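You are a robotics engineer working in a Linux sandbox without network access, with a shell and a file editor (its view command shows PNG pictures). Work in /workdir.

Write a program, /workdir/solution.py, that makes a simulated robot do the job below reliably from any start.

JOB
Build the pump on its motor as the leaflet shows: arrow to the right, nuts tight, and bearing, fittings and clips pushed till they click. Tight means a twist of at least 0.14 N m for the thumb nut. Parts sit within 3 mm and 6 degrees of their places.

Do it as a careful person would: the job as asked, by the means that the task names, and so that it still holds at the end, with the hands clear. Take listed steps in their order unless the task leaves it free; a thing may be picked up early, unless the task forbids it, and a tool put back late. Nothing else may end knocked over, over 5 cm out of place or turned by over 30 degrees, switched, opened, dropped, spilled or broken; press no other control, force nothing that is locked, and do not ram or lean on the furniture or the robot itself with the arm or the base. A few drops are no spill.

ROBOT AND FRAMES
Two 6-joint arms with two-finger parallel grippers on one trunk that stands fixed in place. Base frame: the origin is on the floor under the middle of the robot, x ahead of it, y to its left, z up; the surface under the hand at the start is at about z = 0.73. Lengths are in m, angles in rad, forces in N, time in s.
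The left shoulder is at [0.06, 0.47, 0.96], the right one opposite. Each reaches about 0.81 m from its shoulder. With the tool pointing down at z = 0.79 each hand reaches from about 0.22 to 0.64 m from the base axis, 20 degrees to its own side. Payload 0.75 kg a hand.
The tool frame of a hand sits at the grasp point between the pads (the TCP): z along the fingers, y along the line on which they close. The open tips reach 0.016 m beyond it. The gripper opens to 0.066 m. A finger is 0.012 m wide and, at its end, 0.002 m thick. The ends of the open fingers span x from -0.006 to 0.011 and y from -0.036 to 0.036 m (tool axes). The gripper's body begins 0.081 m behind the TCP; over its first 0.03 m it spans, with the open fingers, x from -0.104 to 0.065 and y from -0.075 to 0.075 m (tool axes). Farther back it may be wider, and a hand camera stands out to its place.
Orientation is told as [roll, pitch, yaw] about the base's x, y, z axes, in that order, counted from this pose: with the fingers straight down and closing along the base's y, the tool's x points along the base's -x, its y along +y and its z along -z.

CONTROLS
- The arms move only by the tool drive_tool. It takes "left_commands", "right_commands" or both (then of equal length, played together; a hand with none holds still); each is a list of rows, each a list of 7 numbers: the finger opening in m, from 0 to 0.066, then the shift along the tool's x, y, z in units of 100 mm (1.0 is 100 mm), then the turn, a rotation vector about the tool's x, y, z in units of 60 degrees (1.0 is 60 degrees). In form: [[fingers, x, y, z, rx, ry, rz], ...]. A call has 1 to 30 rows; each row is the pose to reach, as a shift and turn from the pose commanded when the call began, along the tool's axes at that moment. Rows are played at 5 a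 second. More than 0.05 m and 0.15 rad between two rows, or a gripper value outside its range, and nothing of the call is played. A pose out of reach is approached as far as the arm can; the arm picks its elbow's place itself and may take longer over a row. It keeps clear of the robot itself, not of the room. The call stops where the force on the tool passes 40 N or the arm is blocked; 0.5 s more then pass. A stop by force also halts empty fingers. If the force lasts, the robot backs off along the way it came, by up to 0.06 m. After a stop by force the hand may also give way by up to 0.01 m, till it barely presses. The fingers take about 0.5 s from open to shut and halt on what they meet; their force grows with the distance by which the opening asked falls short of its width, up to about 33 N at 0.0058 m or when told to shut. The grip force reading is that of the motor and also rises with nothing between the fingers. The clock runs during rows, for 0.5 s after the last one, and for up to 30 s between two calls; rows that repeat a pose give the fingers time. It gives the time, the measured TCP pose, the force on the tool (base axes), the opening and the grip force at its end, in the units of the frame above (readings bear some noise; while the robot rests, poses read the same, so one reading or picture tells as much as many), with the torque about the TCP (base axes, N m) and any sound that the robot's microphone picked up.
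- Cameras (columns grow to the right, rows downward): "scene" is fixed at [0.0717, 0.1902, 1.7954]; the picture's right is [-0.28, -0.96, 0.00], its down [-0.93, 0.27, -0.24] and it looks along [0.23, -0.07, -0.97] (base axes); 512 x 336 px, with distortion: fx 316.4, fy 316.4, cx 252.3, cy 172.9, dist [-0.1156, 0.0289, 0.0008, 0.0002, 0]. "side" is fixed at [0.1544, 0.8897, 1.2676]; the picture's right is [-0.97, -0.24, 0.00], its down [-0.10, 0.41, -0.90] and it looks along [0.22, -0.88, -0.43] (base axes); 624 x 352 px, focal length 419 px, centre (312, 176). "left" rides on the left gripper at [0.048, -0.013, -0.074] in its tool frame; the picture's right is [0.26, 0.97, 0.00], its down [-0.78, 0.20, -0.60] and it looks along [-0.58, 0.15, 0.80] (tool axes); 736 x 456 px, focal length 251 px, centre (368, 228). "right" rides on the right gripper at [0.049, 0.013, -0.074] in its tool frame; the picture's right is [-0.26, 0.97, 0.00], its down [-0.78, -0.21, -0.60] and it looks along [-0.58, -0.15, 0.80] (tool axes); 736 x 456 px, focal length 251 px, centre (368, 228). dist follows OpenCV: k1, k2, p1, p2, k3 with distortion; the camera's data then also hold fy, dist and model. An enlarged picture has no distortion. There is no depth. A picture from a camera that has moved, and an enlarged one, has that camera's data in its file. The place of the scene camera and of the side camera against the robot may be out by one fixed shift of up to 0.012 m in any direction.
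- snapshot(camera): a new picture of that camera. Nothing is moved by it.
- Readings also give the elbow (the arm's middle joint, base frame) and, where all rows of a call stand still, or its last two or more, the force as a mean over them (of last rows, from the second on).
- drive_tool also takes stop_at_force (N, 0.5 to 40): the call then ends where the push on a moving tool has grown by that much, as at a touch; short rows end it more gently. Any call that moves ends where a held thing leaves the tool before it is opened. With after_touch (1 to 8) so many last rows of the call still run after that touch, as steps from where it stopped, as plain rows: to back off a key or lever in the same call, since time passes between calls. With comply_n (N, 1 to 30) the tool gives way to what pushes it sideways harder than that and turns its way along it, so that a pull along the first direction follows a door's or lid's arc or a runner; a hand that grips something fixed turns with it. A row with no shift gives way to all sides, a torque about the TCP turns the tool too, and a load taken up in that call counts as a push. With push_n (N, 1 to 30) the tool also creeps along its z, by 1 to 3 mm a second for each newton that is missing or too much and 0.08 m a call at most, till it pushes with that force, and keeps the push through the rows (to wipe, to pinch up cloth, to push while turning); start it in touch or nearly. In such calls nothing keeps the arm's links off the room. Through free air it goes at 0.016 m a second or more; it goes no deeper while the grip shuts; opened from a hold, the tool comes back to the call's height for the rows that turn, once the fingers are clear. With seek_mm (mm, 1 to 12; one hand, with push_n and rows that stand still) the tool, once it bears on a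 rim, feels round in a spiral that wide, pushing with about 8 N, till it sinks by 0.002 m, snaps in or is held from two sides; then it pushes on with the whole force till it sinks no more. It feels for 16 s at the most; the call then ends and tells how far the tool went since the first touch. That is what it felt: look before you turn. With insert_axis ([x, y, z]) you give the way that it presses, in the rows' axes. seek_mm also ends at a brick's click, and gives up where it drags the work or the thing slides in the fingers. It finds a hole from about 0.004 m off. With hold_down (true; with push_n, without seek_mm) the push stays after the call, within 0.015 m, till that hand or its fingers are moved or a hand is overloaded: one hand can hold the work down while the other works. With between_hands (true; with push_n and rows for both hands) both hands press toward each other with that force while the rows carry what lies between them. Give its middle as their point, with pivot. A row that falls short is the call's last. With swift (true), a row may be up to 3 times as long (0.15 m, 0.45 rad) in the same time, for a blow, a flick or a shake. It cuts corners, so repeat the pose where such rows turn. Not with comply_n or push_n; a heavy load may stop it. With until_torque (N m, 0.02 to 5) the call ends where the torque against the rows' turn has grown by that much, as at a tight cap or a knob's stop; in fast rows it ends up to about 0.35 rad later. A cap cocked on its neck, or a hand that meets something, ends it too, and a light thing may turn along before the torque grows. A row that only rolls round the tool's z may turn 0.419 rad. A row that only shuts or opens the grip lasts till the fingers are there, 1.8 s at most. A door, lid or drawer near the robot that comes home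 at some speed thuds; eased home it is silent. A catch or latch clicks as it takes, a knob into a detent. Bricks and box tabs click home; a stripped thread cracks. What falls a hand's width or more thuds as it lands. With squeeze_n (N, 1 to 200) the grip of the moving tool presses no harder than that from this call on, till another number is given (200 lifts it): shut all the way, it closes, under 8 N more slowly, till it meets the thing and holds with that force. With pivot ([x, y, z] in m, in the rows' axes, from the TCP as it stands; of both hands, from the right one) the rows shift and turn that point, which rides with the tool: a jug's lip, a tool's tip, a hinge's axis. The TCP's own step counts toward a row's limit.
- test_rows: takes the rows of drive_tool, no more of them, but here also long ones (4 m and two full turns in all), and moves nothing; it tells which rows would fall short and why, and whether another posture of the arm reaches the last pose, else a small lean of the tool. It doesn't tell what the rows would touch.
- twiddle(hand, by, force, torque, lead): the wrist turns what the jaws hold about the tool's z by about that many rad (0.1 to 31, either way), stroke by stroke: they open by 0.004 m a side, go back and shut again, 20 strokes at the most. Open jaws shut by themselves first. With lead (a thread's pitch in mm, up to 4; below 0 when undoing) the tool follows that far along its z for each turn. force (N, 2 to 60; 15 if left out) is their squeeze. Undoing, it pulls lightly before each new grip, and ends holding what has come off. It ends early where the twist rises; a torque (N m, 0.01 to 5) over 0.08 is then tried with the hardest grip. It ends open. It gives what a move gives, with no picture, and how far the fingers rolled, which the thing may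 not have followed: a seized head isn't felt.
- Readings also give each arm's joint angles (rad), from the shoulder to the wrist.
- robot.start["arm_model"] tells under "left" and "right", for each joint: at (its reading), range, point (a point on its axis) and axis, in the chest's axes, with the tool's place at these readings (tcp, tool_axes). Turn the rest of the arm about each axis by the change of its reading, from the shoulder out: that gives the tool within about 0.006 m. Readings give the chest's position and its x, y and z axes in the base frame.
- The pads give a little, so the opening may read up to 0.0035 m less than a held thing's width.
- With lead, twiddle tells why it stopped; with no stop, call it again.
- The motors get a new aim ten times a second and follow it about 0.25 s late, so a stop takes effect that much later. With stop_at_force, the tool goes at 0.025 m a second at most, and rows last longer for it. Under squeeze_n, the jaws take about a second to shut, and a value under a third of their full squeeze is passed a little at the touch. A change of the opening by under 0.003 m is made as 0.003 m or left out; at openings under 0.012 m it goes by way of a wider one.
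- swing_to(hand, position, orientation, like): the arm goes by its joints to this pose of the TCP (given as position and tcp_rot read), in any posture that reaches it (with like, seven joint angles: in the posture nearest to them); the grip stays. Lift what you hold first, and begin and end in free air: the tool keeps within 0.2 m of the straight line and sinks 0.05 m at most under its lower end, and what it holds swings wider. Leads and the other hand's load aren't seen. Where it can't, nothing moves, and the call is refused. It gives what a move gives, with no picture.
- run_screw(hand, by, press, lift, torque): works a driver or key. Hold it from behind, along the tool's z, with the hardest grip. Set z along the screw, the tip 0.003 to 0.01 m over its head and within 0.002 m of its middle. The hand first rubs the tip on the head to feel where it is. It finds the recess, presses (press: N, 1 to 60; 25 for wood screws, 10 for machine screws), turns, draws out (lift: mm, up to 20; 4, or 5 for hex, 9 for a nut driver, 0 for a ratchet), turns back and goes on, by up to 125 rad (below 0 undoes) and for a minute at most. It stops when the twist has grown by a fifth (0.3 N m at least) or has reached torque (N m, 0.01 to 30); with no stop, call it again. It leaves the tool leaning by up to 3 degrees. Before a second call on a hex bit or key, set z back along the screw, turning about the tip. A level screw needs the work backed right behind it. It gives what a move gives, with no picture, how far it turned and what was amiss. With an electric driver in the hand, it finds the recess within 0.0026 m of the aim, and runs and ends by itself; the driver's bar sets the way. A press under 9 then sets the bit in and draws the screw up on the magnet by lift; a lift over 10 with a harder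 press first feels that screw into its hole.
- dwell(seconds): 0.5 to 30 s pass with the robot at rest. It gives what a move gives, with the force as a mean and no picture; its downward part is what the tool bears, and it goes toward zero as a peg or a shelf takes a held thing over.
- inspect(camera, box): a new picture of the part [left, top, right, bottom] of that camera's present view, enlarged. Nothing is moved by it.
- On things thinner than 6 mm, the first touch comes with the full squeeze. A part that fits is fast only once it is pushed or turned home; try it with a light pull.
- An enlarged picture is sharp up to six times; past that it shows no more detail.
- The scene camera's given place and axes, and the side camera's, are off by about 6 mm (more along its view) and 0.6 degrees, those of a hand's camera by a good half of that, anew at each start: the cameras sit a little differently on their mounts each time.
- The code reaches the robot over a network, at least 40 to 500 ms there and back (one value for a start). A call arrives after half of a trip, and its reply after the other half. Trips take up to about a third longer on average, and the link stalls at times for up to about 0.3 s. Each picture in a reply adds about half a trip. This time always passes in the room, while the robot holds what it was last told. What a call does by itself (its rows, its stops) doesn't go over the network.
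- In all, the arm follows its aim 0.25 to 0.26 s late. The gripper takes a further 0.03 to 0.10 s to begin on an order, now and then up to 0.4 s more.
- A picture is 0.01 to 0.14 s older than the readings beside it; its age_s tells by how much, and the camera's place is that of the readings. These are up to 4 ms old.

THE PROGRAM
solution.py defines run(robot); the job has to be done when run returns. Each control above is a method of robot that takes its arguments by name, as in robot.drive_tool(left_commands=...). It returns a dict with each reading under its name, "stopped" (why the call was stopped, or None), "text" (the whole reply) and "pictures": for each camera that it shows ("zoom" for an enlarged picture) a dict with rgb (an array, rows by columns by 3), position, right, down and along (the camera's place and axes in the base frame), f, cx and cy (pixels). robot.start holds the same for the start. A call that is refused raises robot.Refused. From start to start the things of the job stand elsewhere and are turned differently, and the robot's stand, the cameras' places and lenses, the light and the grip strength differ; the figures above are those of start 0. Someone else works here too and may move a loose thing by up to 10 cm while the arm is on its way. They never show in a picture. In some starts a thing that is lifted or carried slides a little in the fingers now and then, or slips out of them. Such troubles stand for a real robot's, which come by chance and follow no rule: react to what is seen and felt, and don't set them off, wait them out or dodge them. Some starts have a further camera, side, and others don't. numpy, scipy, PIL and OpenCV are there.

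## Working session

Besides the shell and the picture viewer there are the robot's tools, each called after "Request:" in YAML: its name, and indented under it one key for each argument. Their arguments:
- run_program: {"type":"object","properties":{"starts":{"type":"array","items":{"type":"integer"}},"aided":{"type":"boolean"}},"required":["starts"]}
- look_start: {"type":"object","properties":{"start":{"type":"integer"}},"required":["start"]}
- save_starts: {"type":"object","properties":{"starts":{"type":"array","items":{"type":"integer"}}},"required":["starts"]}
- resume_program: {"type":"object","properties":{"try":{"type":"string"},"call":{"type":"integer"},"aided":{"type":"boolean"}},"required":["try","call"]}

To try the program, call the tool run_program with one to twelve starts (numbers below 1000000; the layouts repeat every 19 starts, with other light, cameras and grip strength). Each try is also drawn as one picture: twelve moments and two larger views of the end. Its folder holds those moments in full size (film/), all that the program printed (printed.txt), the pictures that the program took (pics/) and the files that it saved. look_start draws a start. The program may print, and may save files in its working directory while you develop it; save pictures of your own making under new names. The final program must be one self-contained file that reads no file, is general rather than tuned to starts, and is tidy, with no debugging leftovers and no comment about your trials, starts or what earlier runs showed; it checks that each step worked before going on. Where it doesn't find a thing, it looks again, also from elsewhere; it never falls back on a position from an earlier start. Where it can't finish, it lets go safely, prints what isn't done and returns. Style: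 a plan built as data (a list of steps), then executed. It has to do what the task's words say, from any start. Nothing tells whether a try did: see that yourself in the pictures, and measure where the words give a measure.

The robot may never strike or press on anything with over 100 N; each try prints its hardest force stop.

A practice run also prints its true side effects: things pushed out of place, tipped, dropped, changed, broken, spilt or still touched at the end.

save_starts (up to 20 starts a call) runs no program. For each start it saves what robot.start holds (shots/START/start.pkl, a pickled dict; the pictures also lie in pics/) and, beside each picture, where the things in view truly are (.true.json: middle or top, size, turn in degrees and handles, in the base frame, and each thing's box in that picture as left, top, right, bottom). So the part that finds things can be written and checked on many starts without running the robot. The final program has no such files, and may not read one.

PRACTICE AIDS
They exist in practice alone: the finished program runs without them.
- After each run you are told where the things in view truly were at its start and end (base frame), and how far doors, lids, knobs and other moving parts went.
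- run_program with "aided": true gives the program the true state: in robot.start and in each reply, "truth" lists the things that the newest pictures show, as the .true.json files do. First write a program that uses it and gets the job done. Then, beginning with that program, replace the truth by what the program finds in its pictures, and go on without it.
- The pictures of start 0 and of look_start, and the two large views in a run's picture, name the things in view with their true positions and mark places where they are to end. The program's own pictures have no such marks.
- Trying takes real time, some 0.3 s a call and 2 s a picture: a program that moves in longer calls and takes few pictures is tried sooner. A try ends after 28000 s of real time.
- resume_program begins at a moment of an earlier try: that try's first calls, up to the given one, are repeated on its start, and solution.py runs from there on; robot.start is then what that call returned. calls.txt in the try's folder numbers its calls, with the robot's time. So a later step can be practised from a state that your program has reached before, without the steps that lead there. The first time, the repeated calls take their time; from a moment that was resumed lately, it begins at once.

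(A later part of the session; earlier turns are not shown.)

```bash
cd /workdir; cat src/l_join.py src/m_screw.py src/n_plan.py
```

```text
# ---------------------------------------------------------------- joining parts

CHECK_LOOKS = [(0, 0.6, 0.17), (0.7, 0.5, 0.17), (-0.7, 0.5, 0.17)]
PUSHES = (7, 12, 16, 20, 24, 28, 32)
ENTERED = 0.003
TRIES = [(0, 0), (0, 0), (0, 0), (1.3, 0), (-1.3, 0), (0, 1.2), (0, -1.2), (2.6, 0), (-2.6, 0)]


class Step:
    """A part of the pump: how it is joined, its seat on its parent, over what length it slides in and with what
    play (all in mm), and by how many degrees it may be turned in its seat."""

    def __init__(self, name, kind, joint, parent, seat, entry, play, axes=None, turned=(0,)):
        self.name, self.kind, self.joint, self.parent = name, kind, joint, parent
        self.seats = [frame(axes, np.multiply(seat, MM)) @ turn(angle * DEG * Z) for angle in turned]
        self.entry, self.play = entry * MM, play * MM


class Joint:
    """The work on a part that is laid into its seat. Poses are in the motor's frame; every part goes in against
    its own z."""

    short = 0.0

    def __init__(self, shop, step):
        self.shop, self.eyes, self.step, self.kind = shop, shop.eyes, step, step.kind
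        self.places = (self.eyes.built[step.parent].pose if step.parent else np.eye(4)) @ np.array(step.seats)
        self.seat = self.place = self.places[0]
        self.lead = max(step.entry + 0.015, (STUD_TOP + 0.01 - self.seat[2, 3]) * self.seat[2, 2])
        self.arm = min(shop.arms, key=lambda arm: norm((arm.tool() - self.world())[:3, 3]))
        self.inside = step.name in self.eyes.built

    def world(self, distance=0.0, aside=(0, 0)):
        """The part's pose so far before its seat, in the base frame."""
        return self.shop.errors.motor() @ self.seat @ shift(*aside, distance)

    def tool(self, distance, aside=(0, 0)):
        return self.world(distance, aside) @ inv(self.arm.held.pose)

    def miss(self):
        """The step from the seat to the held part, in the seat's axes."""
        return gap(self.kind.twin(inv(self.world()) @ self.arm.tool() @ self.arm.held.pose, np.eye(4)), np.eye(4))

    def look(self):
        """Sees the held part and the pump in one picture; gives the miss."""
        arm = self.arm
        view = self.eyes.pump_top(arm, self.kind, inv(self.shop.errors.motor()) @ arm.tool() @ arm.held.pose)
        if not self.eyes.see_load(arm, view) and (self.kind.squash or not self.inside):
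            raise Setback(f"the {self.step.name} can't be made out in the fingers")
        self.eyes.see_pump(arm, view, guide=self.step.parent)
        log("   J", (self.miss() * KK).round(1), "F", arm.force.round(), tr(self.shop, self.kind.name.split()[-1], .83))
        return self.miss()

    def work(self):
        """Goes through the step, from wherever it has got to."""
        if not self.inside:
            self.bring()
            with self.shop.bench.attempt(self.tool(self.short)):
                self.enter()
        if self.arm.held:
            self.drive()
            self.release()
        self.finish()

    def recover(self):
        arm = self.shop.holder()
        if arm and self.inside:
            if arm.has_lost() or arm.held.unseen:
                self.release()
        else:
            self.shop.regain()
            if arm and arm is self.arm and arm.held and norm(self.miss()[:3]) < self.lead - 0.005:
                arm.glide(self.tool(self.lead), 0.005, free=False)

    def fetch(self):
        self.arm, pose = self.shop.fetch(self.kind, self.places @ shift(z=self.short), self.world()[:3, 2] * self.lead)
        self.place = min(self.places, key=lambda place: norm(gap(self.kind.twin(place, pose), pose)[3:]))
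        self.seat = self.kind.twin(self.place, pose)

    def bring(self):
        """Takes the part to where its way in begins, turned as suits the hand."""
        self.fetch()
        self.shop.go(self.arm, self.tool(self.lead))
        for _ in range(4):
            if norm(self.look()[:2]) < 0.003:
                return
            self.arm.glide(self.tool(self.lead))
        raise Setback(f"the {self.step.name} can't be held over its place")

    def line_up(self, aside):
        for _ in range(4):
            self.arm.friction.doubt()
            self.arm.glide(self.tool(self.step.entry + 0.005, aside), 0.006)
            miss = self.look()
            if norm(miss[:2] - aside) < 1.3 * self.step.play and norm(miss[3:]) < self.step.play / self.kind.radius:
                return

    def asides(self):
        """Where to try the part round its seat: mostly along the camera's view, where sight is least sure."""
        along = unit(apply(inv(self.world()) @ self.arm.tool(), self.arm.camera[:3, 3])[:2])
        return self.step.play * np.array(TRIES) @ np.array([along, (-along[1], along[0])])

    def enter(self):
        """Tries the part in its seat's mouth, against the last miss and a little to one side, till it goes in."""
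        step, trim = self.step, np.zeros(2)
        for aside in self.asides():
            self.line_up(aside)
            for beyond in (0.005, 0.008, 0.012):
                self.arm.glide(self.tool(step.entry - beyond, aside + trim), 0.003, free=False)
                miss = self.look()
                depth = step.entry - miss[2] - 0.5 * self.kind.radius * norm(miss[3:5])
                if depth > ENTERED:
                    self.inside = True
                    return
                if beyond > 0.005 and (self.kind.is_plate or depth < 0.001):
                    break
            trim = np.clip(trim + 0.6 * (aside - miss[:2]), -0.003, 0.003)
        raise Setback(f"the {step.name} doesn't go in")

    def lean(self, force):
        """Pushes on the held part, with the hand as it has to stand for the seat."""
        arm = self.arm
        stopped = arm.press(-force * self.world()[:3, 2], (arm.tool() @ arm.held.pose)[:3, 3], self.tool(self.miss()[2]))
        bends(arm)
        return stopped

    def drive(self):
        """Slides the part on to its seat."""
        if self.miss()[2] > 0.02:
            self.arm.glide(self.tool(0.011), 0.006, free=False)
            self.look()
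        self.arm.glide(self.tool(-0.001), 0.003, free=False)
        for force in (3, 6):
            if self.look()[2] < 0.0015:
                break
            self.lean(force)

    def release(self):
        arm = self.arm
        arm.ease()
        self.shop.let_go(arm)
        self.eyes.list_part(self.step.name, Thing(self.kind, self.place))
        arm.glide(raised(arm.tool(), 0.03))

    def check(self):
        """Lists the part where it is seen, from elsewhere if need be; gives its distance from the seat."""
        name = self.step.name
        for arm, look in [(self.arm, None), *((arm, look) for look in CHECK_LOOKS for arm in self.shop.arms)]:
            if look:
                self.shop.look_at(arm, self.world()[:3, 3], *look)
            seen = self.eyes.see_built(arm, name, self.step.parent)
            if seen is not None:
                miss = gap(inv(self.place) @ seen, np.eye(4))
                log("   CHECK", name, miss * KK)
                step = (*np.clip(miss[:2], -0.0008, 0.0008), miss[2] * (miss[2] > 0.0015), 0, 0, miss[5])
                self.eyes.list_part(name, Thing(self.kind, self.place @ moved(np.eye(4), step)))
                return miss[2]
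        self.eyes.list_part(name, None)
        self.inside = False
        self.shop.search_pump(self.kind)
        raise Setback(f"the {name} isn't seen in its place")

    def push(self, forces, done=lambda: False):
        """Pushes the part on with the fingertips, harder and harder."""
        shop, motor = self.shop, self.shop.errors.motor
        choice = Place(shop.bench, shop.arms, self.kind, [motor() @ self.eyes.built[self.step.name].pose],
                       0.02 * self.world()[:3, 2], PICK_PLAY, grasps=self.kind.pushes).choice()
        if choice is None:
            raise Setback(f"no hand can push the {self.step.name}")
        arm, grasp, pose = choice[0], choice[1], inv(motor()) @ choice[2]
        self.arm = arm
        log("   PUSH", arm.side, grasp.lean / DEG, grasp.width)

        def tool(distance):
            return motor() @ pose @ shift(z=distance) @ inv(grasp.pose)

        def look():
            self.eyes.see_pump(arm, self.eyes.pump_top(arm, self.kind, pose), guide=self.step.parent)
            return apply(inv(motor() @ pose) @ arm.tool(), grasp.tip) - apply(inv(grasp.pose), grasp.tip)
        arm.grip(grasp.width + PICK_PLAY)
        shop.go(arm, tool(self.lead))
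        miss = look()
        for distance in (0.003, 0.001, 0.001, 0.001):
            arm.friction.doubt()
            arm.glide(tool(distance), 0.006)
            miss = look()
            log("   tip", miss * 1000)
            if norm(miss[:2]) < 0.0012 and miss[2] < 0.004:
                break
        arm.grip(grasp.width)
        arm.glide(tool(-0.005), 0.002, free=False)
        miss = look()
        for force in forces:
            arm.press(-force * self.world()[:3, 2], apply(arm.tool(), grasp.tip), tool(miss[2]))
            log("   read", (apply(inv(motor() @ pose) @ arm.tool(), grasp.tip) - apply(inv(grasp.pose), grasp.tip)) * 1000)
            if done() or arm.reply["stopped"]:
                break
            miss = look()
            log("   pushed", force, arm.force, miss * 1000); bends(arm)
            if norm(miss[:2]) > 0.005:
                break
        arm.ease()
        arm.grip(grasp.width + PICK_PLAY)
        arm.glide(tool(0.025))

    def finish(self):
        if self.check() > 0.002:
            self.push((4, 8, 14))
            if self.check() > 0.0025:
                raise Setback(f"the {self.step.name} stands proud of its seat")


class Pressing(Joint):
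    """A snug part with no room for the fingers beside it: it is set into its bore and pushed home from above."""

    short, loose = 0.003, False

    def drive(self):
        self.loose = True

    def finish(self):
        if self.loose:
            self.check()
            self.push((4, 8))
            self.loose = False
        super().finish()


class Draping(Joint):
    """The fingertips reach below the soft sheet, so it is let go a little above its seat."""

    short = 0.005

    def drive(self):
        self.arm.glide(self.tool(self.step.entry - 0.018), 0.004, free=False)
        self.look()
        for _ in range(3):
            hold = self.arm.held.pose
            short = max(0.007 - apply(inv(hold), TIP)[2] + 0.005 * abs(hold[0, 2]), 0) + 0.002
            self.arm.glide(self.tool(short), 0.005, free=False)
            if self.look()[2] < short + 0.002:
                break


class Clicking(Joint):
    """A part that is pushed till it is heard to click."""

    clicks = np.inf

    def heard(self):
        return sum(arm.clicks for arm in self.shop.arms)

    def clicked(self):
        return self.heard() > self.clicks

    def enter(self):
        self.clicks = self.heard()
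        super().enter()

    def drive(self):
        """Leans harder and harder on the part, till it clicks or the fingers slide on it."""
        arm = self.arm
        arm.glide(self.tool(-0.001), 0.003, free=False)
        limit = arm.tool()[:3, 3] @ self.world()[:3, 2] - max(self.look()[2], 0) - 0.006
        for force in PUSHES[:-2]:
            if self.clicked() or self.lean(force) or self.clicked() or arm.tool()[:3, 3] @ self.world()[:3, 2] < limit:
                break
            self.look()

    def finish(self):
        self.check()
        if not self.clicked():
            self.push(PUSHES, self.clicked)
            self.check()
        if not self.clicked():
            raise Setback(f"the {self.step.name} doesn't click")
# ---------------------------------------------------------------- turning a nut

STROKE_STEP = 7 * DEG
STROKE_HOLDS = [Grasp(KNURL, lean * DEG).pose for lean in range(0, 43, 6)]
STROKE_OPENING = 0.03
PITCH, TURNS = 0.0008, 6.0
TIGHT, WRIST_FRICTION = 0.14, 0.025


class Turning(Joint):
    """The work on a thumb nut: strokes about its stud, which the hand makes at a lean where it must."""

    turns = TURNS

    def height(self):
        return PITCH * max(TURNS - self.turns, 0)

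    def at(self, hold, angles, sunk=0.0):
        """The tool's poses for a hold on the nut, so far clockwise."""
        return self.world(self.height() - sunk) @ np.array([turn(-angle * Z) for angle in angles]) @ inv(hold)

    def passable(self, arm, hold, angles):
        """Which of the angles the arm can turn to with this hold, each from the one before it."""
        tools, obstacles = self.at(hold, angles), self.shop.bench.obstacles()
        free = (discomfort(arm, tools) < 2.2) & (arm.linkage.slack(tools) > 0.012)
        free[1:] &= ~(np.abs(np.diff(arm.posture_for(tools), axis=0)).max(axis=1) > 3 * STROKE_STEP)
        free[free] = [self.shop.bench.clearance(arm, tool, STROKE_OPENING, obstacles) > 0.002 for tool in tools[free]]
        return free

    def sweep(self, arm, hold):
        """The angles of the longest stroke that the arm can make with this hold."""
        angles = np.arange(-2 * np.pi, 2 * np.pi, STROKE_STEP)
        free = self.passable(arm, hold, angles)
        runs = [list(run) for good, run in itertools.groupby(range(len(angles)), free.__getitem__) if good]
        return angles[max(runs, key=len, default=[])]

    def swing(self, hold, angles):
        """Turns the hand through the angles; it bears down on the nut till the thread must have taken."""
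        tools = self.at(hold, angles, 0.003 * (self.turns < 1))
        self.turns += len(angles) * STROKE_STEP / (2 * np.pi)
        stopped = self.arm.follow(self.arm.posture_for(tools), free=False, settle=0)
        log("   twist", round(self.turns, 2), round(self.twist(), 3), self.arm.force, tr(self.shop)[-4:])
        return stopped

    def twist(self):
        """The torque with which the nut holds back the hand, from the wrist's last joint."""
        arm, axis = self.arm, self.arm.tool()[:3, 2]
        return arm.torque @ axis / (self.world()[:3, 2] @ axis) - WRIST_FRICTION

    def fetch(self):
        super().fetch()
        self.turns = 0.0
        angles = self.sweep(self.arm, self.arm.held.pose)
        if len(angles) > 1:
            self.seat = self.seat @ turn(-angles[1] * Z)

    def drive(self):
        """Starts the nut on its thread, as far as the hand can turn it in the grasp that brought it."""
        hold, angles = self.arm.held.pose, np.arange(0, 2 * np.pi, STROKE_STEP)
        reached = np.logical_and.accumulate(self.passable(self.arm, hold, angles)[1:])
        if reached.any():
            self.swing(hold, angles[1:][reached])

    def take(self, hold, angle):
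        """Shuts the fingers on the nut where a stroke begins."""
        arm = self.arm
        self.eyes.list_part(self.step.name, Thing(self.kind, self.place @ shift(z=self.height())))
        for _ in range(3):
            self.eyes.see_pump(arm, self.eyes.pump_top(arm, self.kind, self.place))
            tool = self.at(hold, [angle])[0]
            if norm(gap(arm.tool(), tool)[:3]) < 0.0025:
                break
            arm.friction.doubt()
            arm.glide(tool)
        arm.grip(0)
        if arm.opening < 0.015:
            raise Setback(f"the fingers don't find the {self.step.name}")

    def stroke(self, hold, angles):
        """One stroke and the way back; gives the twists that were read once the nut held back."""
        arm, done, twists = self.arm, 1, []
        self.take(hold, angles[0])
        while done < len(angles) and len(twists) < 3:
            part = angles[done:done + (2 if twists else 12 if self.turns < TURNS - 0.6 else 4)]
            done += len(part)
            if self.swing(hold, part):
                break
            if twists or self.twist() > 0.1 and self.turns > TURNS - 1:
                twists.append(self.twist())
        arm.grip(STROKE_OPENING)
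        if arm.follow(arm.posture_for(self.at(hold, angles[:done][::-1])), settle=1):
            raise Setback(f"the hand was stopped beside the {self.step.name}")
        return twists

    def finish(self):
        """Turns the nut till two strokes out of three have read the twist that is asked for."""
        if self.turns < TURNS:
            self.check()
        self.arm, hold, angles = max(((arm, hold, self.sweep(arm, hold)) for arm in self.shop.arms for hold in STROKE_HOLDS),
                                     key=lambda way: len(way[2]) * abs(way[1][2, 2]))
        log("   STROKES", self.arm.side, np.arccos(-hold[2, 2]) / DEG, len(angles))
        if len(angles) < 5:
            raise Setback(f"no hand can turn the {self.step.name}")
        self.arm.grip(STROKE_OPENING)
        self.shop.go(self.arm, raised(self.at(hold, angles[:1])[0], 0.025))
        twists, limit = [], max(self.turns, TURNS) + 2.5
        while sum(twist >= TIGHT for twist in twists[-3:]) < 2:
            if self.turns > limit:
                raise Setback(f"the {self.step.name} doesn't get tight")
            twists.append(max(self.stroke(hold, angles), default=0))
        self.arm.glide(raised(self.arm.tool(), 0.025))
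        log("   TIGHT", np.round(twists, 3), self.turns)
        if self.check() > 0.003:
            raise Setback(f"the {self.step.name} stands proud of the cover")
# ---------------------------------------------------------------- the plan

CARTRIDGES = [Step(f"cartridge {k + 1}", CARTRIDGE, Pressing, "valve plate", (*bore, 4), 8, 0.9)
              for k, bore in enumerate(BORES[[0, 1, 3, 2]])]
NUTS = [Step(f"thumb nut {k + 1}", NUT, Turning, None, (*STUDS[stud], 158), 9, 0.8)
        for k, stud in enumerate((0, 2, 1, 3))]

# A step that comes up a second time goes over a part that its neighbours may have loosened.
PLAN = [
    Step("bearing", BEARING, Clicking, None, (0, 0, 90), 11, 0.8),
    Step("bearing housing", HOUSING, Joint, None, (0, 0, 90), 77, 1.1),
    Step("diaphragm", DIAPHRAGM, Draping, None, (0, 0, 105), 55, 1.1),
    Step("valve plate", VALVE_PLATE, Joint, None, (0, 0, 116), 51, 1.1),
    *CARTRIDGES,
    *CARTRIDGES[:-1],
    Step("cover", COVER, Joint, None, (0, 0, 128), 39, 1.1, rot(-90 * DEG * Z)),
    *NUTS,
    *NUTS,
    *(Step(f"fitting {k + 1}", FITTING, Clicking, "cover", (30 * s, 0, 15), 10, 0.7, align(Z, s * X), (0, 30))
      for k, s in enumerate((1, -1))),
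    *(Step(f"clip {k + 1}", CLIP, Clicking, "cover", (40 * s, 0, 6), 13, 0.5, rot(90 * DEG * Z))
      for k, s in enumerate((1, -1))),
]


def run(robot):
    shop, waiting = Workshop(robot), list(PLAN)
    try:
        shop.persist(shop.calibrate)
        shop.persist(shop.survey)
        while waiting:
            joint = waiting[0].joint(shop, waiting[0])
            shop.persist(joint.work, joint.recover)
            print(f"Fitted: {waiting.pop(0).name}")
    except Setback as trouble:
        print(f"Stopped, as {trouble}. Not done: {', '.join(step.name for step in waiting)}")
    try:
        shop.persist(shop.stand_down, patience=3)
    except Setback as trouble:
        print(f"The hands aren't clear, as {trouble}")
```

```bash
cd /workdir; cat src/g_arm.py src/h_sight.py
```

```text
# ---------------------------------------------------------------- moving an arm

FRICTION_BAND = np.array([4.5, 2.0, 7.0, 2.5, 3.0, 6.5]) * 1e-3
REST_SCATTER = np.array([1.5, 2.0, 2.0, 3.0, 3.0, 3.0]) * 1e-3
STIFFNESS = np.array([88.0, 220.0, 220.0, 55.0, 100.0, 45.0])
ROW_SHIFT, ROW_TURN = 0.045, 0.135


class Friction:
    """A Kalman filter over what keeps the joints short of their aims: the offset of the commanded pose,
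    a drifting rest, each joint's friction, the shoulder's friction under load, and weights that sag."""

    COMMAND, DRIFT, BAND, LOAD = slice(0, 6), slice(6, 12), slice(12, 19), 22

    def __init__(self, linkage, joints):
        self.linkage = linkage
        self.state = np.concatenate([np.zeros(12), FRICTION_BAND, [0.27, 0.5, 0.76, 0.05, 0]])
        self.cov = np.diag([*[0] * 6, *REST_SCATTER, *0.2 * FRICTION_BAND, 0.05, 0.2, 0.2, 0.06, 0]) ** 2
        self.bounds = np.outer((0.4, 1.7), self.state[self.BAND])
        self.lose_command(joints)

    def reset(self, index, value, deviation):
        self.state[index], self.cov[index], self.cov[:, index] = value, 0, 0
        index = np.arange(len(self.state))[index]
        self.cov[index, index] = np.square(deviation)

    def lose_command(self, joints):
        self.anchor = self.linkage.forward(joints)[0][:3, 3]
        self.reset(self.COMMAND, 0, [0.006] * 3 + [0.015] * 3)

    def doubt(self):
        """Makes the next rest count for more."""
        self.cov[self.DRIFT, self.DRIFT] += np.diag(1.3 * REST_SCATTER) ** 2

    def bear(self, mass):
        self.reset(self.LOAD, mass, 0.5 * mass)

    def rows(self, joints, way):
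        tool, points, axes = self.linkage.forward(joints)
        weights = 9.81 * np.array([(np.cross(place - points, Z) * axes).sum(axis=1) * (np.arange(6) < last)
                                   for place, last in ((points[2], 2), (points[4], 3), (tool[:3, 3], 6))]).T
        weights /= STIFFNESS[:, None]
        lever = np.eye(6)
        lever[:3, 3:] = -cross_matrix(tool[:3, 3] - self.anchor)
        command = np.linalg.pinv(self.linkage.jacobian(joints), 0.005) @ lever
        loaded = way * np.eye(6)[1] * abs(weights[1] @ (0.8, 1.0, 0.5 + self.state[self.LOAD]))
        return np.column_stack([-command, np.eye(6), np.eye(6) * way, loaded, weights, weights[:, 2]])

    def offset(self, joints, way=0):
        return self.rows(joints, way) @ self.state

    def learn(self, joints, miss, travel, way, distance):
        """Takes in a rest: `travel` is how far each joint has gone since it last turned round."""
        self.cov[self.DRIFT, self.DRIFT] += np.diag(REST_SCATTER * min(0.2 + 2 * distance, 1)) ** 2
        sliding = (np.abs(way) == 1) & (travel * way > 0.002)
        rows = self.rows(joints, np.where(np.abs(travel) > 0.002, np.sign(travel), way))
        doubt = rows @ self.cov @ rows.T + np.diag(REST_SCATTER ** 2 * np.where(sliding, 1, 4))
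        miss = miss - rows @ self.state
        gain = self.cov @ rows.T @ np.linalg.inv(doubt)
        self.state += gain @ miss
        self.cov -= gain @ rows @ self.cov
        self.state[self.BAND] = np.clip(self.state[self.BAND], *self.bounds)


class Errors:
    """A Kalman filter over what the readings miss: each arm's joint offsets, play and tool mount, and
    the motor's pose."""

    PLAY = np.array([2.5, 1.5, 1.5, 2.0, 2.0, 2.0]) * 1e-3
    MOTOR = slice(36, 42)

    def __init__(self):
        arm = [0.015, 0.007, 0.007, 0.06, 0.06, 0.06, *self.PLAY, *[0.001] * 3, *[0.005] * 3]
        self.cov = np.diag(arm + arm + [0.1, 0.1, 0.001, 0.002, 0.002, 0.04]) ** 2
        self.state, self.motor_guess = np.zeros(42), shift(0.45, 0, MOTOR_FOOT)

    def block(self, side, k):
        first = 18 * HANDS.index(side) + 6 * k
        return slice(first, first + 6)

    def joints(self, side):
        return self.state[self.block(side, 0)] + self.state[self.block(side, 1)]

    def mount(self, side):
        return moved(np.eye(4), self.state[self.block(side, 2)])

    def motor(self):
        return moved(self.motor_guess, self.state[self.MOTOR])

    def loosen(self, side, travel):
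        """After a move the play seen before it says less."""
        play, kept = self.block(side, 1), 0.9 * np.exp(-np.abs(travel) / 0.06)
        self.state[play] *= kept
        self.cov[play] *= kept[:, None]
        self.cov[:, play] *= kept
        self.cov[play, play] += np.diag((1 - kept ** 2) * self.PLAY ** 2)

    def slope(self, arm, point, on_motor):
        """How each error would seem to move a thing at that point, as the arm's camera sees it."""
        tool, slope, lever = arm.tool(), np.zeros((6, 42)), np.eye(6)
        lever[:3, 3:] = -cross_matrix(point - tool[:3, 3])
        slope[:, self.block(arm.side, 0)] = slope[:, self.block(arm.side, 1)] = arm.linkage.jacobian(arm.posture())
        slope[:, self.block(arm.side, 2)] = np.kron(np.eye(2), tool[:3, :3])
        slope = -lever @ slope
        if on_motor:
            slope[:, self.MOTOR] = np.eye(6)
            slope[:3, 39:] = -cross_matrix(point - self.motor()[:3, 3])
        return slope

    def update(self, slope, prior_cov, step, cov):
        """Takes in a fit that moved by `step` from its prior and left the covariance `cov`."""
        gain = self.cov @ slope.T @ np.linalg.inv(prior_cov)
        change = gain @ step
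        self.state += change
        self.cov += np.diag((0.04 * change) ** 2) - gain @ (prior_cov - cov) @ gain.T


class Arm:
    """One arm, driven by its joints. `errors` holds what sight has shown to be wrong in its readings."""

    def __init__(self, robot, side, errors):
        self.robot, self.side, self.errors = robot, side, errors
        self.linkage = Linkage(robot.start["arm_model"][side], robot.start["chest position"])
        self.outward, self.clicks, self.jaws = np.sign(self.linkage.shoulder[1]), 0, WIDEST
        self.read(robot.start)
        self.friction = Friction(self.linkage, self.joints)
        self.aim = self.joints + self.friction.offset(self.joints)
        self.picture = View(robot.start["pictures"][side])
        self.camera = inv(self.linkage.forward(self.joints)[0]) @ self.picture.pose
        self.held, self.slipped = None, False

    def read(self, reply):
        def get(name):
            return reply[f"{self.side}_{name}"]
        self.joints, self.opening = np.array(get("joint angles"))[JOINTS], get("opening")
        self.force = np.array(reply.get(f"{self.side}_mean force") or get("wrist_force"))
        self.torque, self.reply = np.array(get("torque")), reply
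        self.clicks += "snap" in str(reply.get("heard"))

    def posture(self):
        return self.joints + self.errors.joints(self.side)

    def tool_at(self, posture):
        return self.linkage.forward(posture)[0] @ self.errors.mount(self.side)

    def tool(self):
        return self.tool_at(self.posture())

    def posture_for(self, tool):
        return self.linkage.solve(tool @ inv(self.errors.mount(self.side)))

    def send(self, aims, jaws=None, **options):
        """Plays the joint aims, one a row; tells why the robot stopped, if it did."""
        jaws = np.broadcast_to(self.jaws if jaws is None else jaws, len(aims))
        before = self.joints
        for first in range(0, len(aims), 30):
            origin = inv(self.linkage.forward(self.aim)[0])
            steps = [origin @ self.linkage.forward(aim)[0] for aim in aims[first:first + 30]]
            rows = [[float(v) for v in (width, *step[:3, 3] * 10, *rotvec(step) / (60 * DEG))]
                    for width, step in zip(jaws[first:], steps)]
            self.read(self.robot.drive_tool(**{f"{self.side}_commands": rows}, **options))
            self.aim, self.jaws = aims[first + len(rows) - 1], rows[-1][0]
            if self.reply["stopped"]:
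                self.slipped |= "left the tool" in self.reply["stopped"]
                self.lose_aim()
                break
        self.errors.loosen(self.side, self.joints - before)
        return self.reply["stopped"]

    def lose_aim(self):
        """After a stop the robot aims at about where the arm is."""
        self.friction.lose_command(self.joints)
        self.aim = self.joints + self.friction.offset(self.joints)

    def spaced(self, aims):
        """The aims, with rows put between those that lie too far apart."""
        rows = [self.aim]
        for aim in aims:
            start, count = rows[-1], 0
            while True:
                count += 1
                part = [start + (aim - start) * k / count for k in range(count + 1)]
                poses = [self.linkage.forward(q)[0] for q in part]
                steps = [gap(b, a) for a, b in zip(poses, poses[1:])]
                if all(norm(s[:3]) < ROW_SHIFT and norm(s[3:]) < ROW_TURN for s in steps):
                    break
            rows += part[1:]
        return rows[1:]

    def follow(self, postures, free=True, settle=3, **options):
        """Goes through the postures, each joint led by its friction, and comes to rest at the last."""
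        if np.isnan(postures).any():
            raise Setback("out of reach")
        before, shown = self.joints, self.errors.joints(self.side)
        goals = np.array(postures) - shown
        aims, way, turned = [], np.zeros(6), before
        for step, goal in zip(np.diff([before, *goals], axis=0), goals):
            turned = np.where(way * step < 0, goal - step, turned)
            way = np.clip(np.where(way * step < 0, 0, way) + step / 0.001, -1, 1)
            aims.append(goal + self.friction.offset(goal, way))
        rows = self.spaced(aims + aims[-1:] * settle + [goals[-1] + self.friction.offset(goals[-1])])
        stopped = self.send(rows, **options)
        trace_move(self, goals[-1], before, way)
        if free and not stopped:
            self.friction.learn(self.joints, aims[-1] - self.joints, self.joints - turned, way,
                                norm(self.joints - before))
        return stopped

    def line(self, start, end, pace):
        """Postures on the straight way between two tool poses, `pace` metres apart."""
        step = gap(end, start)
        count = int(np.ceil(max(norm(step[:3]), 0.2 * norm(step[3:]), 1e-9) / pace))
        postures = self.posture_for(np.array([blend(start, end, (k + 1) / count) for k in range(count)]))
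        if np.isnan(postures).any():
            raise Setback("out of reach")
        return postures

    def glide(self, tool, pace=0.008, **options):
        return self.follow(self.line(self.tool(), tool, pace), **options)

    def press(self, force, point, tool=None, shares=(0.4, 0.7, 1, 1, 1), **options):
        """Leans on a point with that force: each joint aims beyond its place by what the force bends it back."""
        posture = self.posture() if tool is None else self.posture_for(tool)
        if np.isnan(posture).any():
            raise Setback("out of reach")
        moment = np.cross(point - self.tool_at(posture)[:3, 3], force)
        bend = self.linkage.jacobian(posture).T @ np.append(force, moment) / STIFFNESS
        rest = posture - self.errors.joints(self.side)
        aims = [rest + share * bend + self.friction.offset(rest, np.clip(share * bend / 0.003, -1, 1))
                for share in shares]
        return self.send(self.spaced(aims), **options)

    def ease(self):
        """Takes any push off the hand, where it stands."""
        rest = self.joints + self.friction.offset(self.joints)
        if np.abs(rest - self.aim).max() > 0.008:
            self.send(self.spaced([(rest + self.aim) / 2, rest, rest]))

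    def grip(self, width, **options):
        return self.send([self.aim] * 3, np.clip(width, 0, WIDEST), **options)

    def carry(self, thing):
        """Notes what the hand holds from now on, if anything."""
        self.held, self.slipped = thing, False
        self.friction.bear(thing.kind.mass if thing else 0)

    def has_lost(self):
        """Whether the part has left the fingers: they close after a hard one, but not after a soft one."""
        return bool(self.held and (self.opening < 0.6 * self.held.width or self.held.kind.squash and self.slipped))

    def look(self, points=None, margin=0.01, most=5.0):
        """A picture of the hand's camera, enlarged round the points; its pose is in the tool's frame."""
        if points is None:
            return View(self.robot.snapshot(camera=self.side)["pictures"][self.side], self.camera)
        pixels, depth = self.picture.placed(self.tool() @ self.camera).project(points)
        size = self.picture.size
        pad = (margin * self.picture.f / depth)[:, None]
        low, high = np.clip((pixels - pad).min(axis=0), 0, size), np.clip((pixels + pad).max(axis=0), 0, size)
        half = size / 2 * np.clip(((high - low) / size).max(), 1 / most, 1)
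        middle = np.clip((low + high) / 2, half, size - half)
        window = [int(round(v)) for v in (*(middle - half), *(middle + half))]
        return View(self.robot.inspect(camera=self.side, box=window)["pictures"]["zoom"], self.camera)
# ---------------------------------------------------------------- seeing

PARKED = {"left": (0.28, 0.47, 1.06), "right": (0.28, -0.47, 1.06)}
GOOD_FIT = 0.38


def leaning(yaw, lean):
    """The tool's axes when its camera's side, lowered by `lean`, faces away from the direction `yaw`."""
    return rot(yaw * Z) @ rot(-lean * Y) @ FINGERS_DOWN


def tilts(angle):
    return [np.zeros(3), *(s * angle * axis for axis in (X, Y, Z) for s in (-1, 1))]


class Eyes:
    """Fits the models to the hand cameras' pictures and keeps the arms' errors up to date."""

    def __init__(self, errors):
        self.errors, self.built = errors, {}
        self.rebuild()

    def rebuild(self):
        """Makes the pump's model anew from the motor and the parts that are on it."""
        self.tower = Shape().add(MOTOR_BODY)
        for part in self.built.values():
            self.tower.add(part.kind.shape, part.pose)
        self.pump = Shape().add(self.tower).add(MOTOR_PLATE)
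        self.pump_cloud = np.vstack([MOTOR_CLOUD, *(apply(p.pose, p.kind.cloud) for p in self.built.values())])

    def blockers(self, arm, with_held=True):
        shape = fingers(arm.opening)
        if arm.held and with_held:
            shape.add(arm.held.kind.shape, arm.held.pose)
        return Shape().add(shape, arm.tool(), edges=False)

    def find_fingers(self, arm):
        """Sets the camera's place against the fingers from a picture of them."""
        for width in (0.044, 0.036, 0.052):
            arm.grip(width)
            arm.grip(width)
            view = arm.look(apply(arm.tool(), [TIP - 0.012 * Z + s * width / 2 * Y for s in (-1, 1)]), 0.012)
            cov = spread((0.003, 0.003, 0.006), 0.4 * DEG, view.pose, -view.pose[:3, 3])
            guesses = [moved(np.eye(4), depth * view.pose[:3, 2]) for depth in (0, -0.005, 0.005, -0.01, 0.01)]
            fit = locate(fingers(arm.opening), [view], guesses, cov, 0.008, tries=6, prior=np.eye(4))
            note("fingers", fit)
            if fit.support > 0.45:
                arm.camera = inv(fit.pose) @ arm.camera
                return
        raise Setback(f"the {arm.side} camera doesn't show its fingers")

    def sight(self, arm, view, shape, prior, own_cov=None, guesses=None, reach=None, blockers=None):
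        """The fit of a model near its prior pose. Without a covariance of its own it stands on the motor."""
        tool = arm.tool()
        view = view.placed(tool @ view.pose)
        slope = self.errors.slope(arm, prior[:3, 3], own_cov is None)
        cov = slope @ self.errors.cov @ slope.T + spread(0.0003, 0.1 * DEG) + (0 if own_cov is None else own_cov)
        blockers = blockers or self.blockers(arm)
        reach = reach or 3 * np.sqrt(np.trace(cov[:3, :3]) / 3) + 0.001
        fit = locate(shape, [view], guesses or [prior], cov, reach, blockers, prior=prior)
        fit.good = fit.support > GOOD_FIT and fit.surprise < 6
        if fit.good:
            self.errors.update(slope, cov, gap(fit.pose, prior), fit.cov)
            fit.seen = arm.tool() @ inv(tool) @ fit.pose
        note("sight", fit)
        return fit

    def see_pump(self, arm, view=None, rough=False, blockers=None, guide=None):
        """Fits the pump, or only the part of it that is named as the guide."""
        motor, shape = self.errors.motor(), self.pump
        if guide:
            shape = Shape().add(shape, edges=False).add(self.built[guide].kind.shape, self.built[guide].pose)
        view = view or arm.look(apply(motor, shape.vertices()), 0.04 if rough else 0.008)
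        guesses = [moved(motor, (0, 0, 0, *tilt)) for tilt in tilts(4 * DEG)] if rough else None
        return self.sight(arm, view, shape, motor, None, guesses, 0.05 if rough else None, blockers)

    def pump_top(self, arm, kind, pose):
        """A picture of a part, whose pose is in the motor's frame, and of the pump beside it."""
        level = min(apply(pose, kind.vertices)[:, 2].min(), STUD_TOP - 0.012)
        plate = [(*np.multiply(c, MM), level + z) for c in corners(29) for z in (-0.012, 0.005)]
        return arm.look(apply(self.errors.motor(), np.vstack([plate, apply(pose, kind.vertices)])), 0.003)

    def list_part(self, name, part):
        """Puts a part into the pump's model, or with None takes it out."""
        self.built = {key: p for key, p in {**self.built, name: part}.items() if p}
        self.rebuild()

    def see_built(self, arm, name, guide=None):
        """Where a listed part lies in the motor's frame, if it is seen near its place."""
        part = self.built[name]
        kind, view = part.kind, self.pump_top(arm, part.kind, part.pose)
        self.list_part(name, None)
        self.see_pump(arm, view, False, self.blockers(arm).add(kind.shape, self.errors.motor() @ part.pose), guide)
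        motor = self.errors.motor()
        cov = spread((0.001, 0.001, 0.003), 2 * DEG, motor @ part.pose)
        fit = self.sight(arm, view, kind.shape, motor @ part.pose, cov, blockers=self.blockers(arm).add(self.pump, motor))
        self.list_part(name, part)
        if not fit.good or fit.support < 0.48:
            return None
        seen = kind.twin(inv(self.errors.motor()) @ fit.seen, part.pose)
        return shift(z=seen[2, 3] - part.pose[2, 3]) @ self.see_play(arm, fit, part) if kind.is_plate else seen

    def see_play(self, arm, fit, plate):
        """Where a fitted plate lies within its play on the studs."""
        motor = plate.kind.twin(fit.pose, self.errors.motor() @ plate.pose) @ inv(plate.pose)
        cov = spread((0.0005, 0.0005, 1e-5), (1e-5, 1e-5, 0.7 * DEG), motor)
        blockers = self.blockers(arm).add(plate.kind.shape, fit.pose)
        return inv(Fit(MOTOR_STUDS, [fit.traces[0].view], motor, motor, cov, blockers).pose) @ motor @ plate.pose

    def see_load(self, arm, view=None):
        """Finds how the held part sits in the fingers: it may have slid along its axis or swung between the pads.
        Tells whether it could be made out."""
        held = arm.held
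        if arm.has_lost():
            raise Setback(f"the {held.kind.name} isn't in the fingers")
        view = view or arm.look(apply(arm.tool() @ held.pose, held.kind.vertices), 0.006)
        blockers = fingers(arm.opening).add(self.pump, inv(arm.tool()) @ self.errors.motor(), edges=False)
        fresh = held.anchor is None
        prior = held.pose if fresh else held.anchor
        for looseness, swings in ((1, [0]), (3, [0, -12, 12, -25, 25, -40, 40])):
            guesses = [shift(*TIP) @ turn(swing * DEG * Y) @ shift(*-TIP) @ held.pose for swing in swings]
            across = 0.0008 if fresh else 0.00025
            cov = looseness ** 2 * (spread((across, across, 0.001), 0, prior)
                                    + spread(0, DEG * np.array([0.8, 3.0, 0.8]), lever=prior[:3, 3] - TIP))
            fit = locate(held.kind.gripped, [view], guesses, cov, 0.003 * looseness, blockers, prior=prior)
            note("load", fit)
            if fit.support > GOOD_FIT:
                held.pose, held.unseen = fit.pose, 0
                if fresh or fit.surprise * looseness > 3:
                    held.anchor = fit.pose
                return True
        held.unseen += 1
        return False

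    def spot_motor(self, arm):
        """Searches a wide picture for the motor; tells where it seems to stand, or None."""
        view = arm.look()
        view = view.placed(arm.tool() @ view.pose)
        guesses = [shift(x, y, MOTOR_FOOT) for x in (0.35, 0.43, 0.51, 0.59) for y in np.arange(-0.32, 0.33, 0.08)]
        guesses = [g for g in guesses if view.holds(view.project(g[:3, 3] + 0.05 * Z)[0], 30)]
        cov = spread((0.06, 0.06, 0.02), 4 * DEG)
        fit = locate(MOTOR, [view], guesses, cov, 0.05, self.blockers(arm), tries=8, cell=2, reaches=(8, 5, 3))
        note("spot", fit)
        return fit.pose if fit.support > GOOD_FIT else None
```

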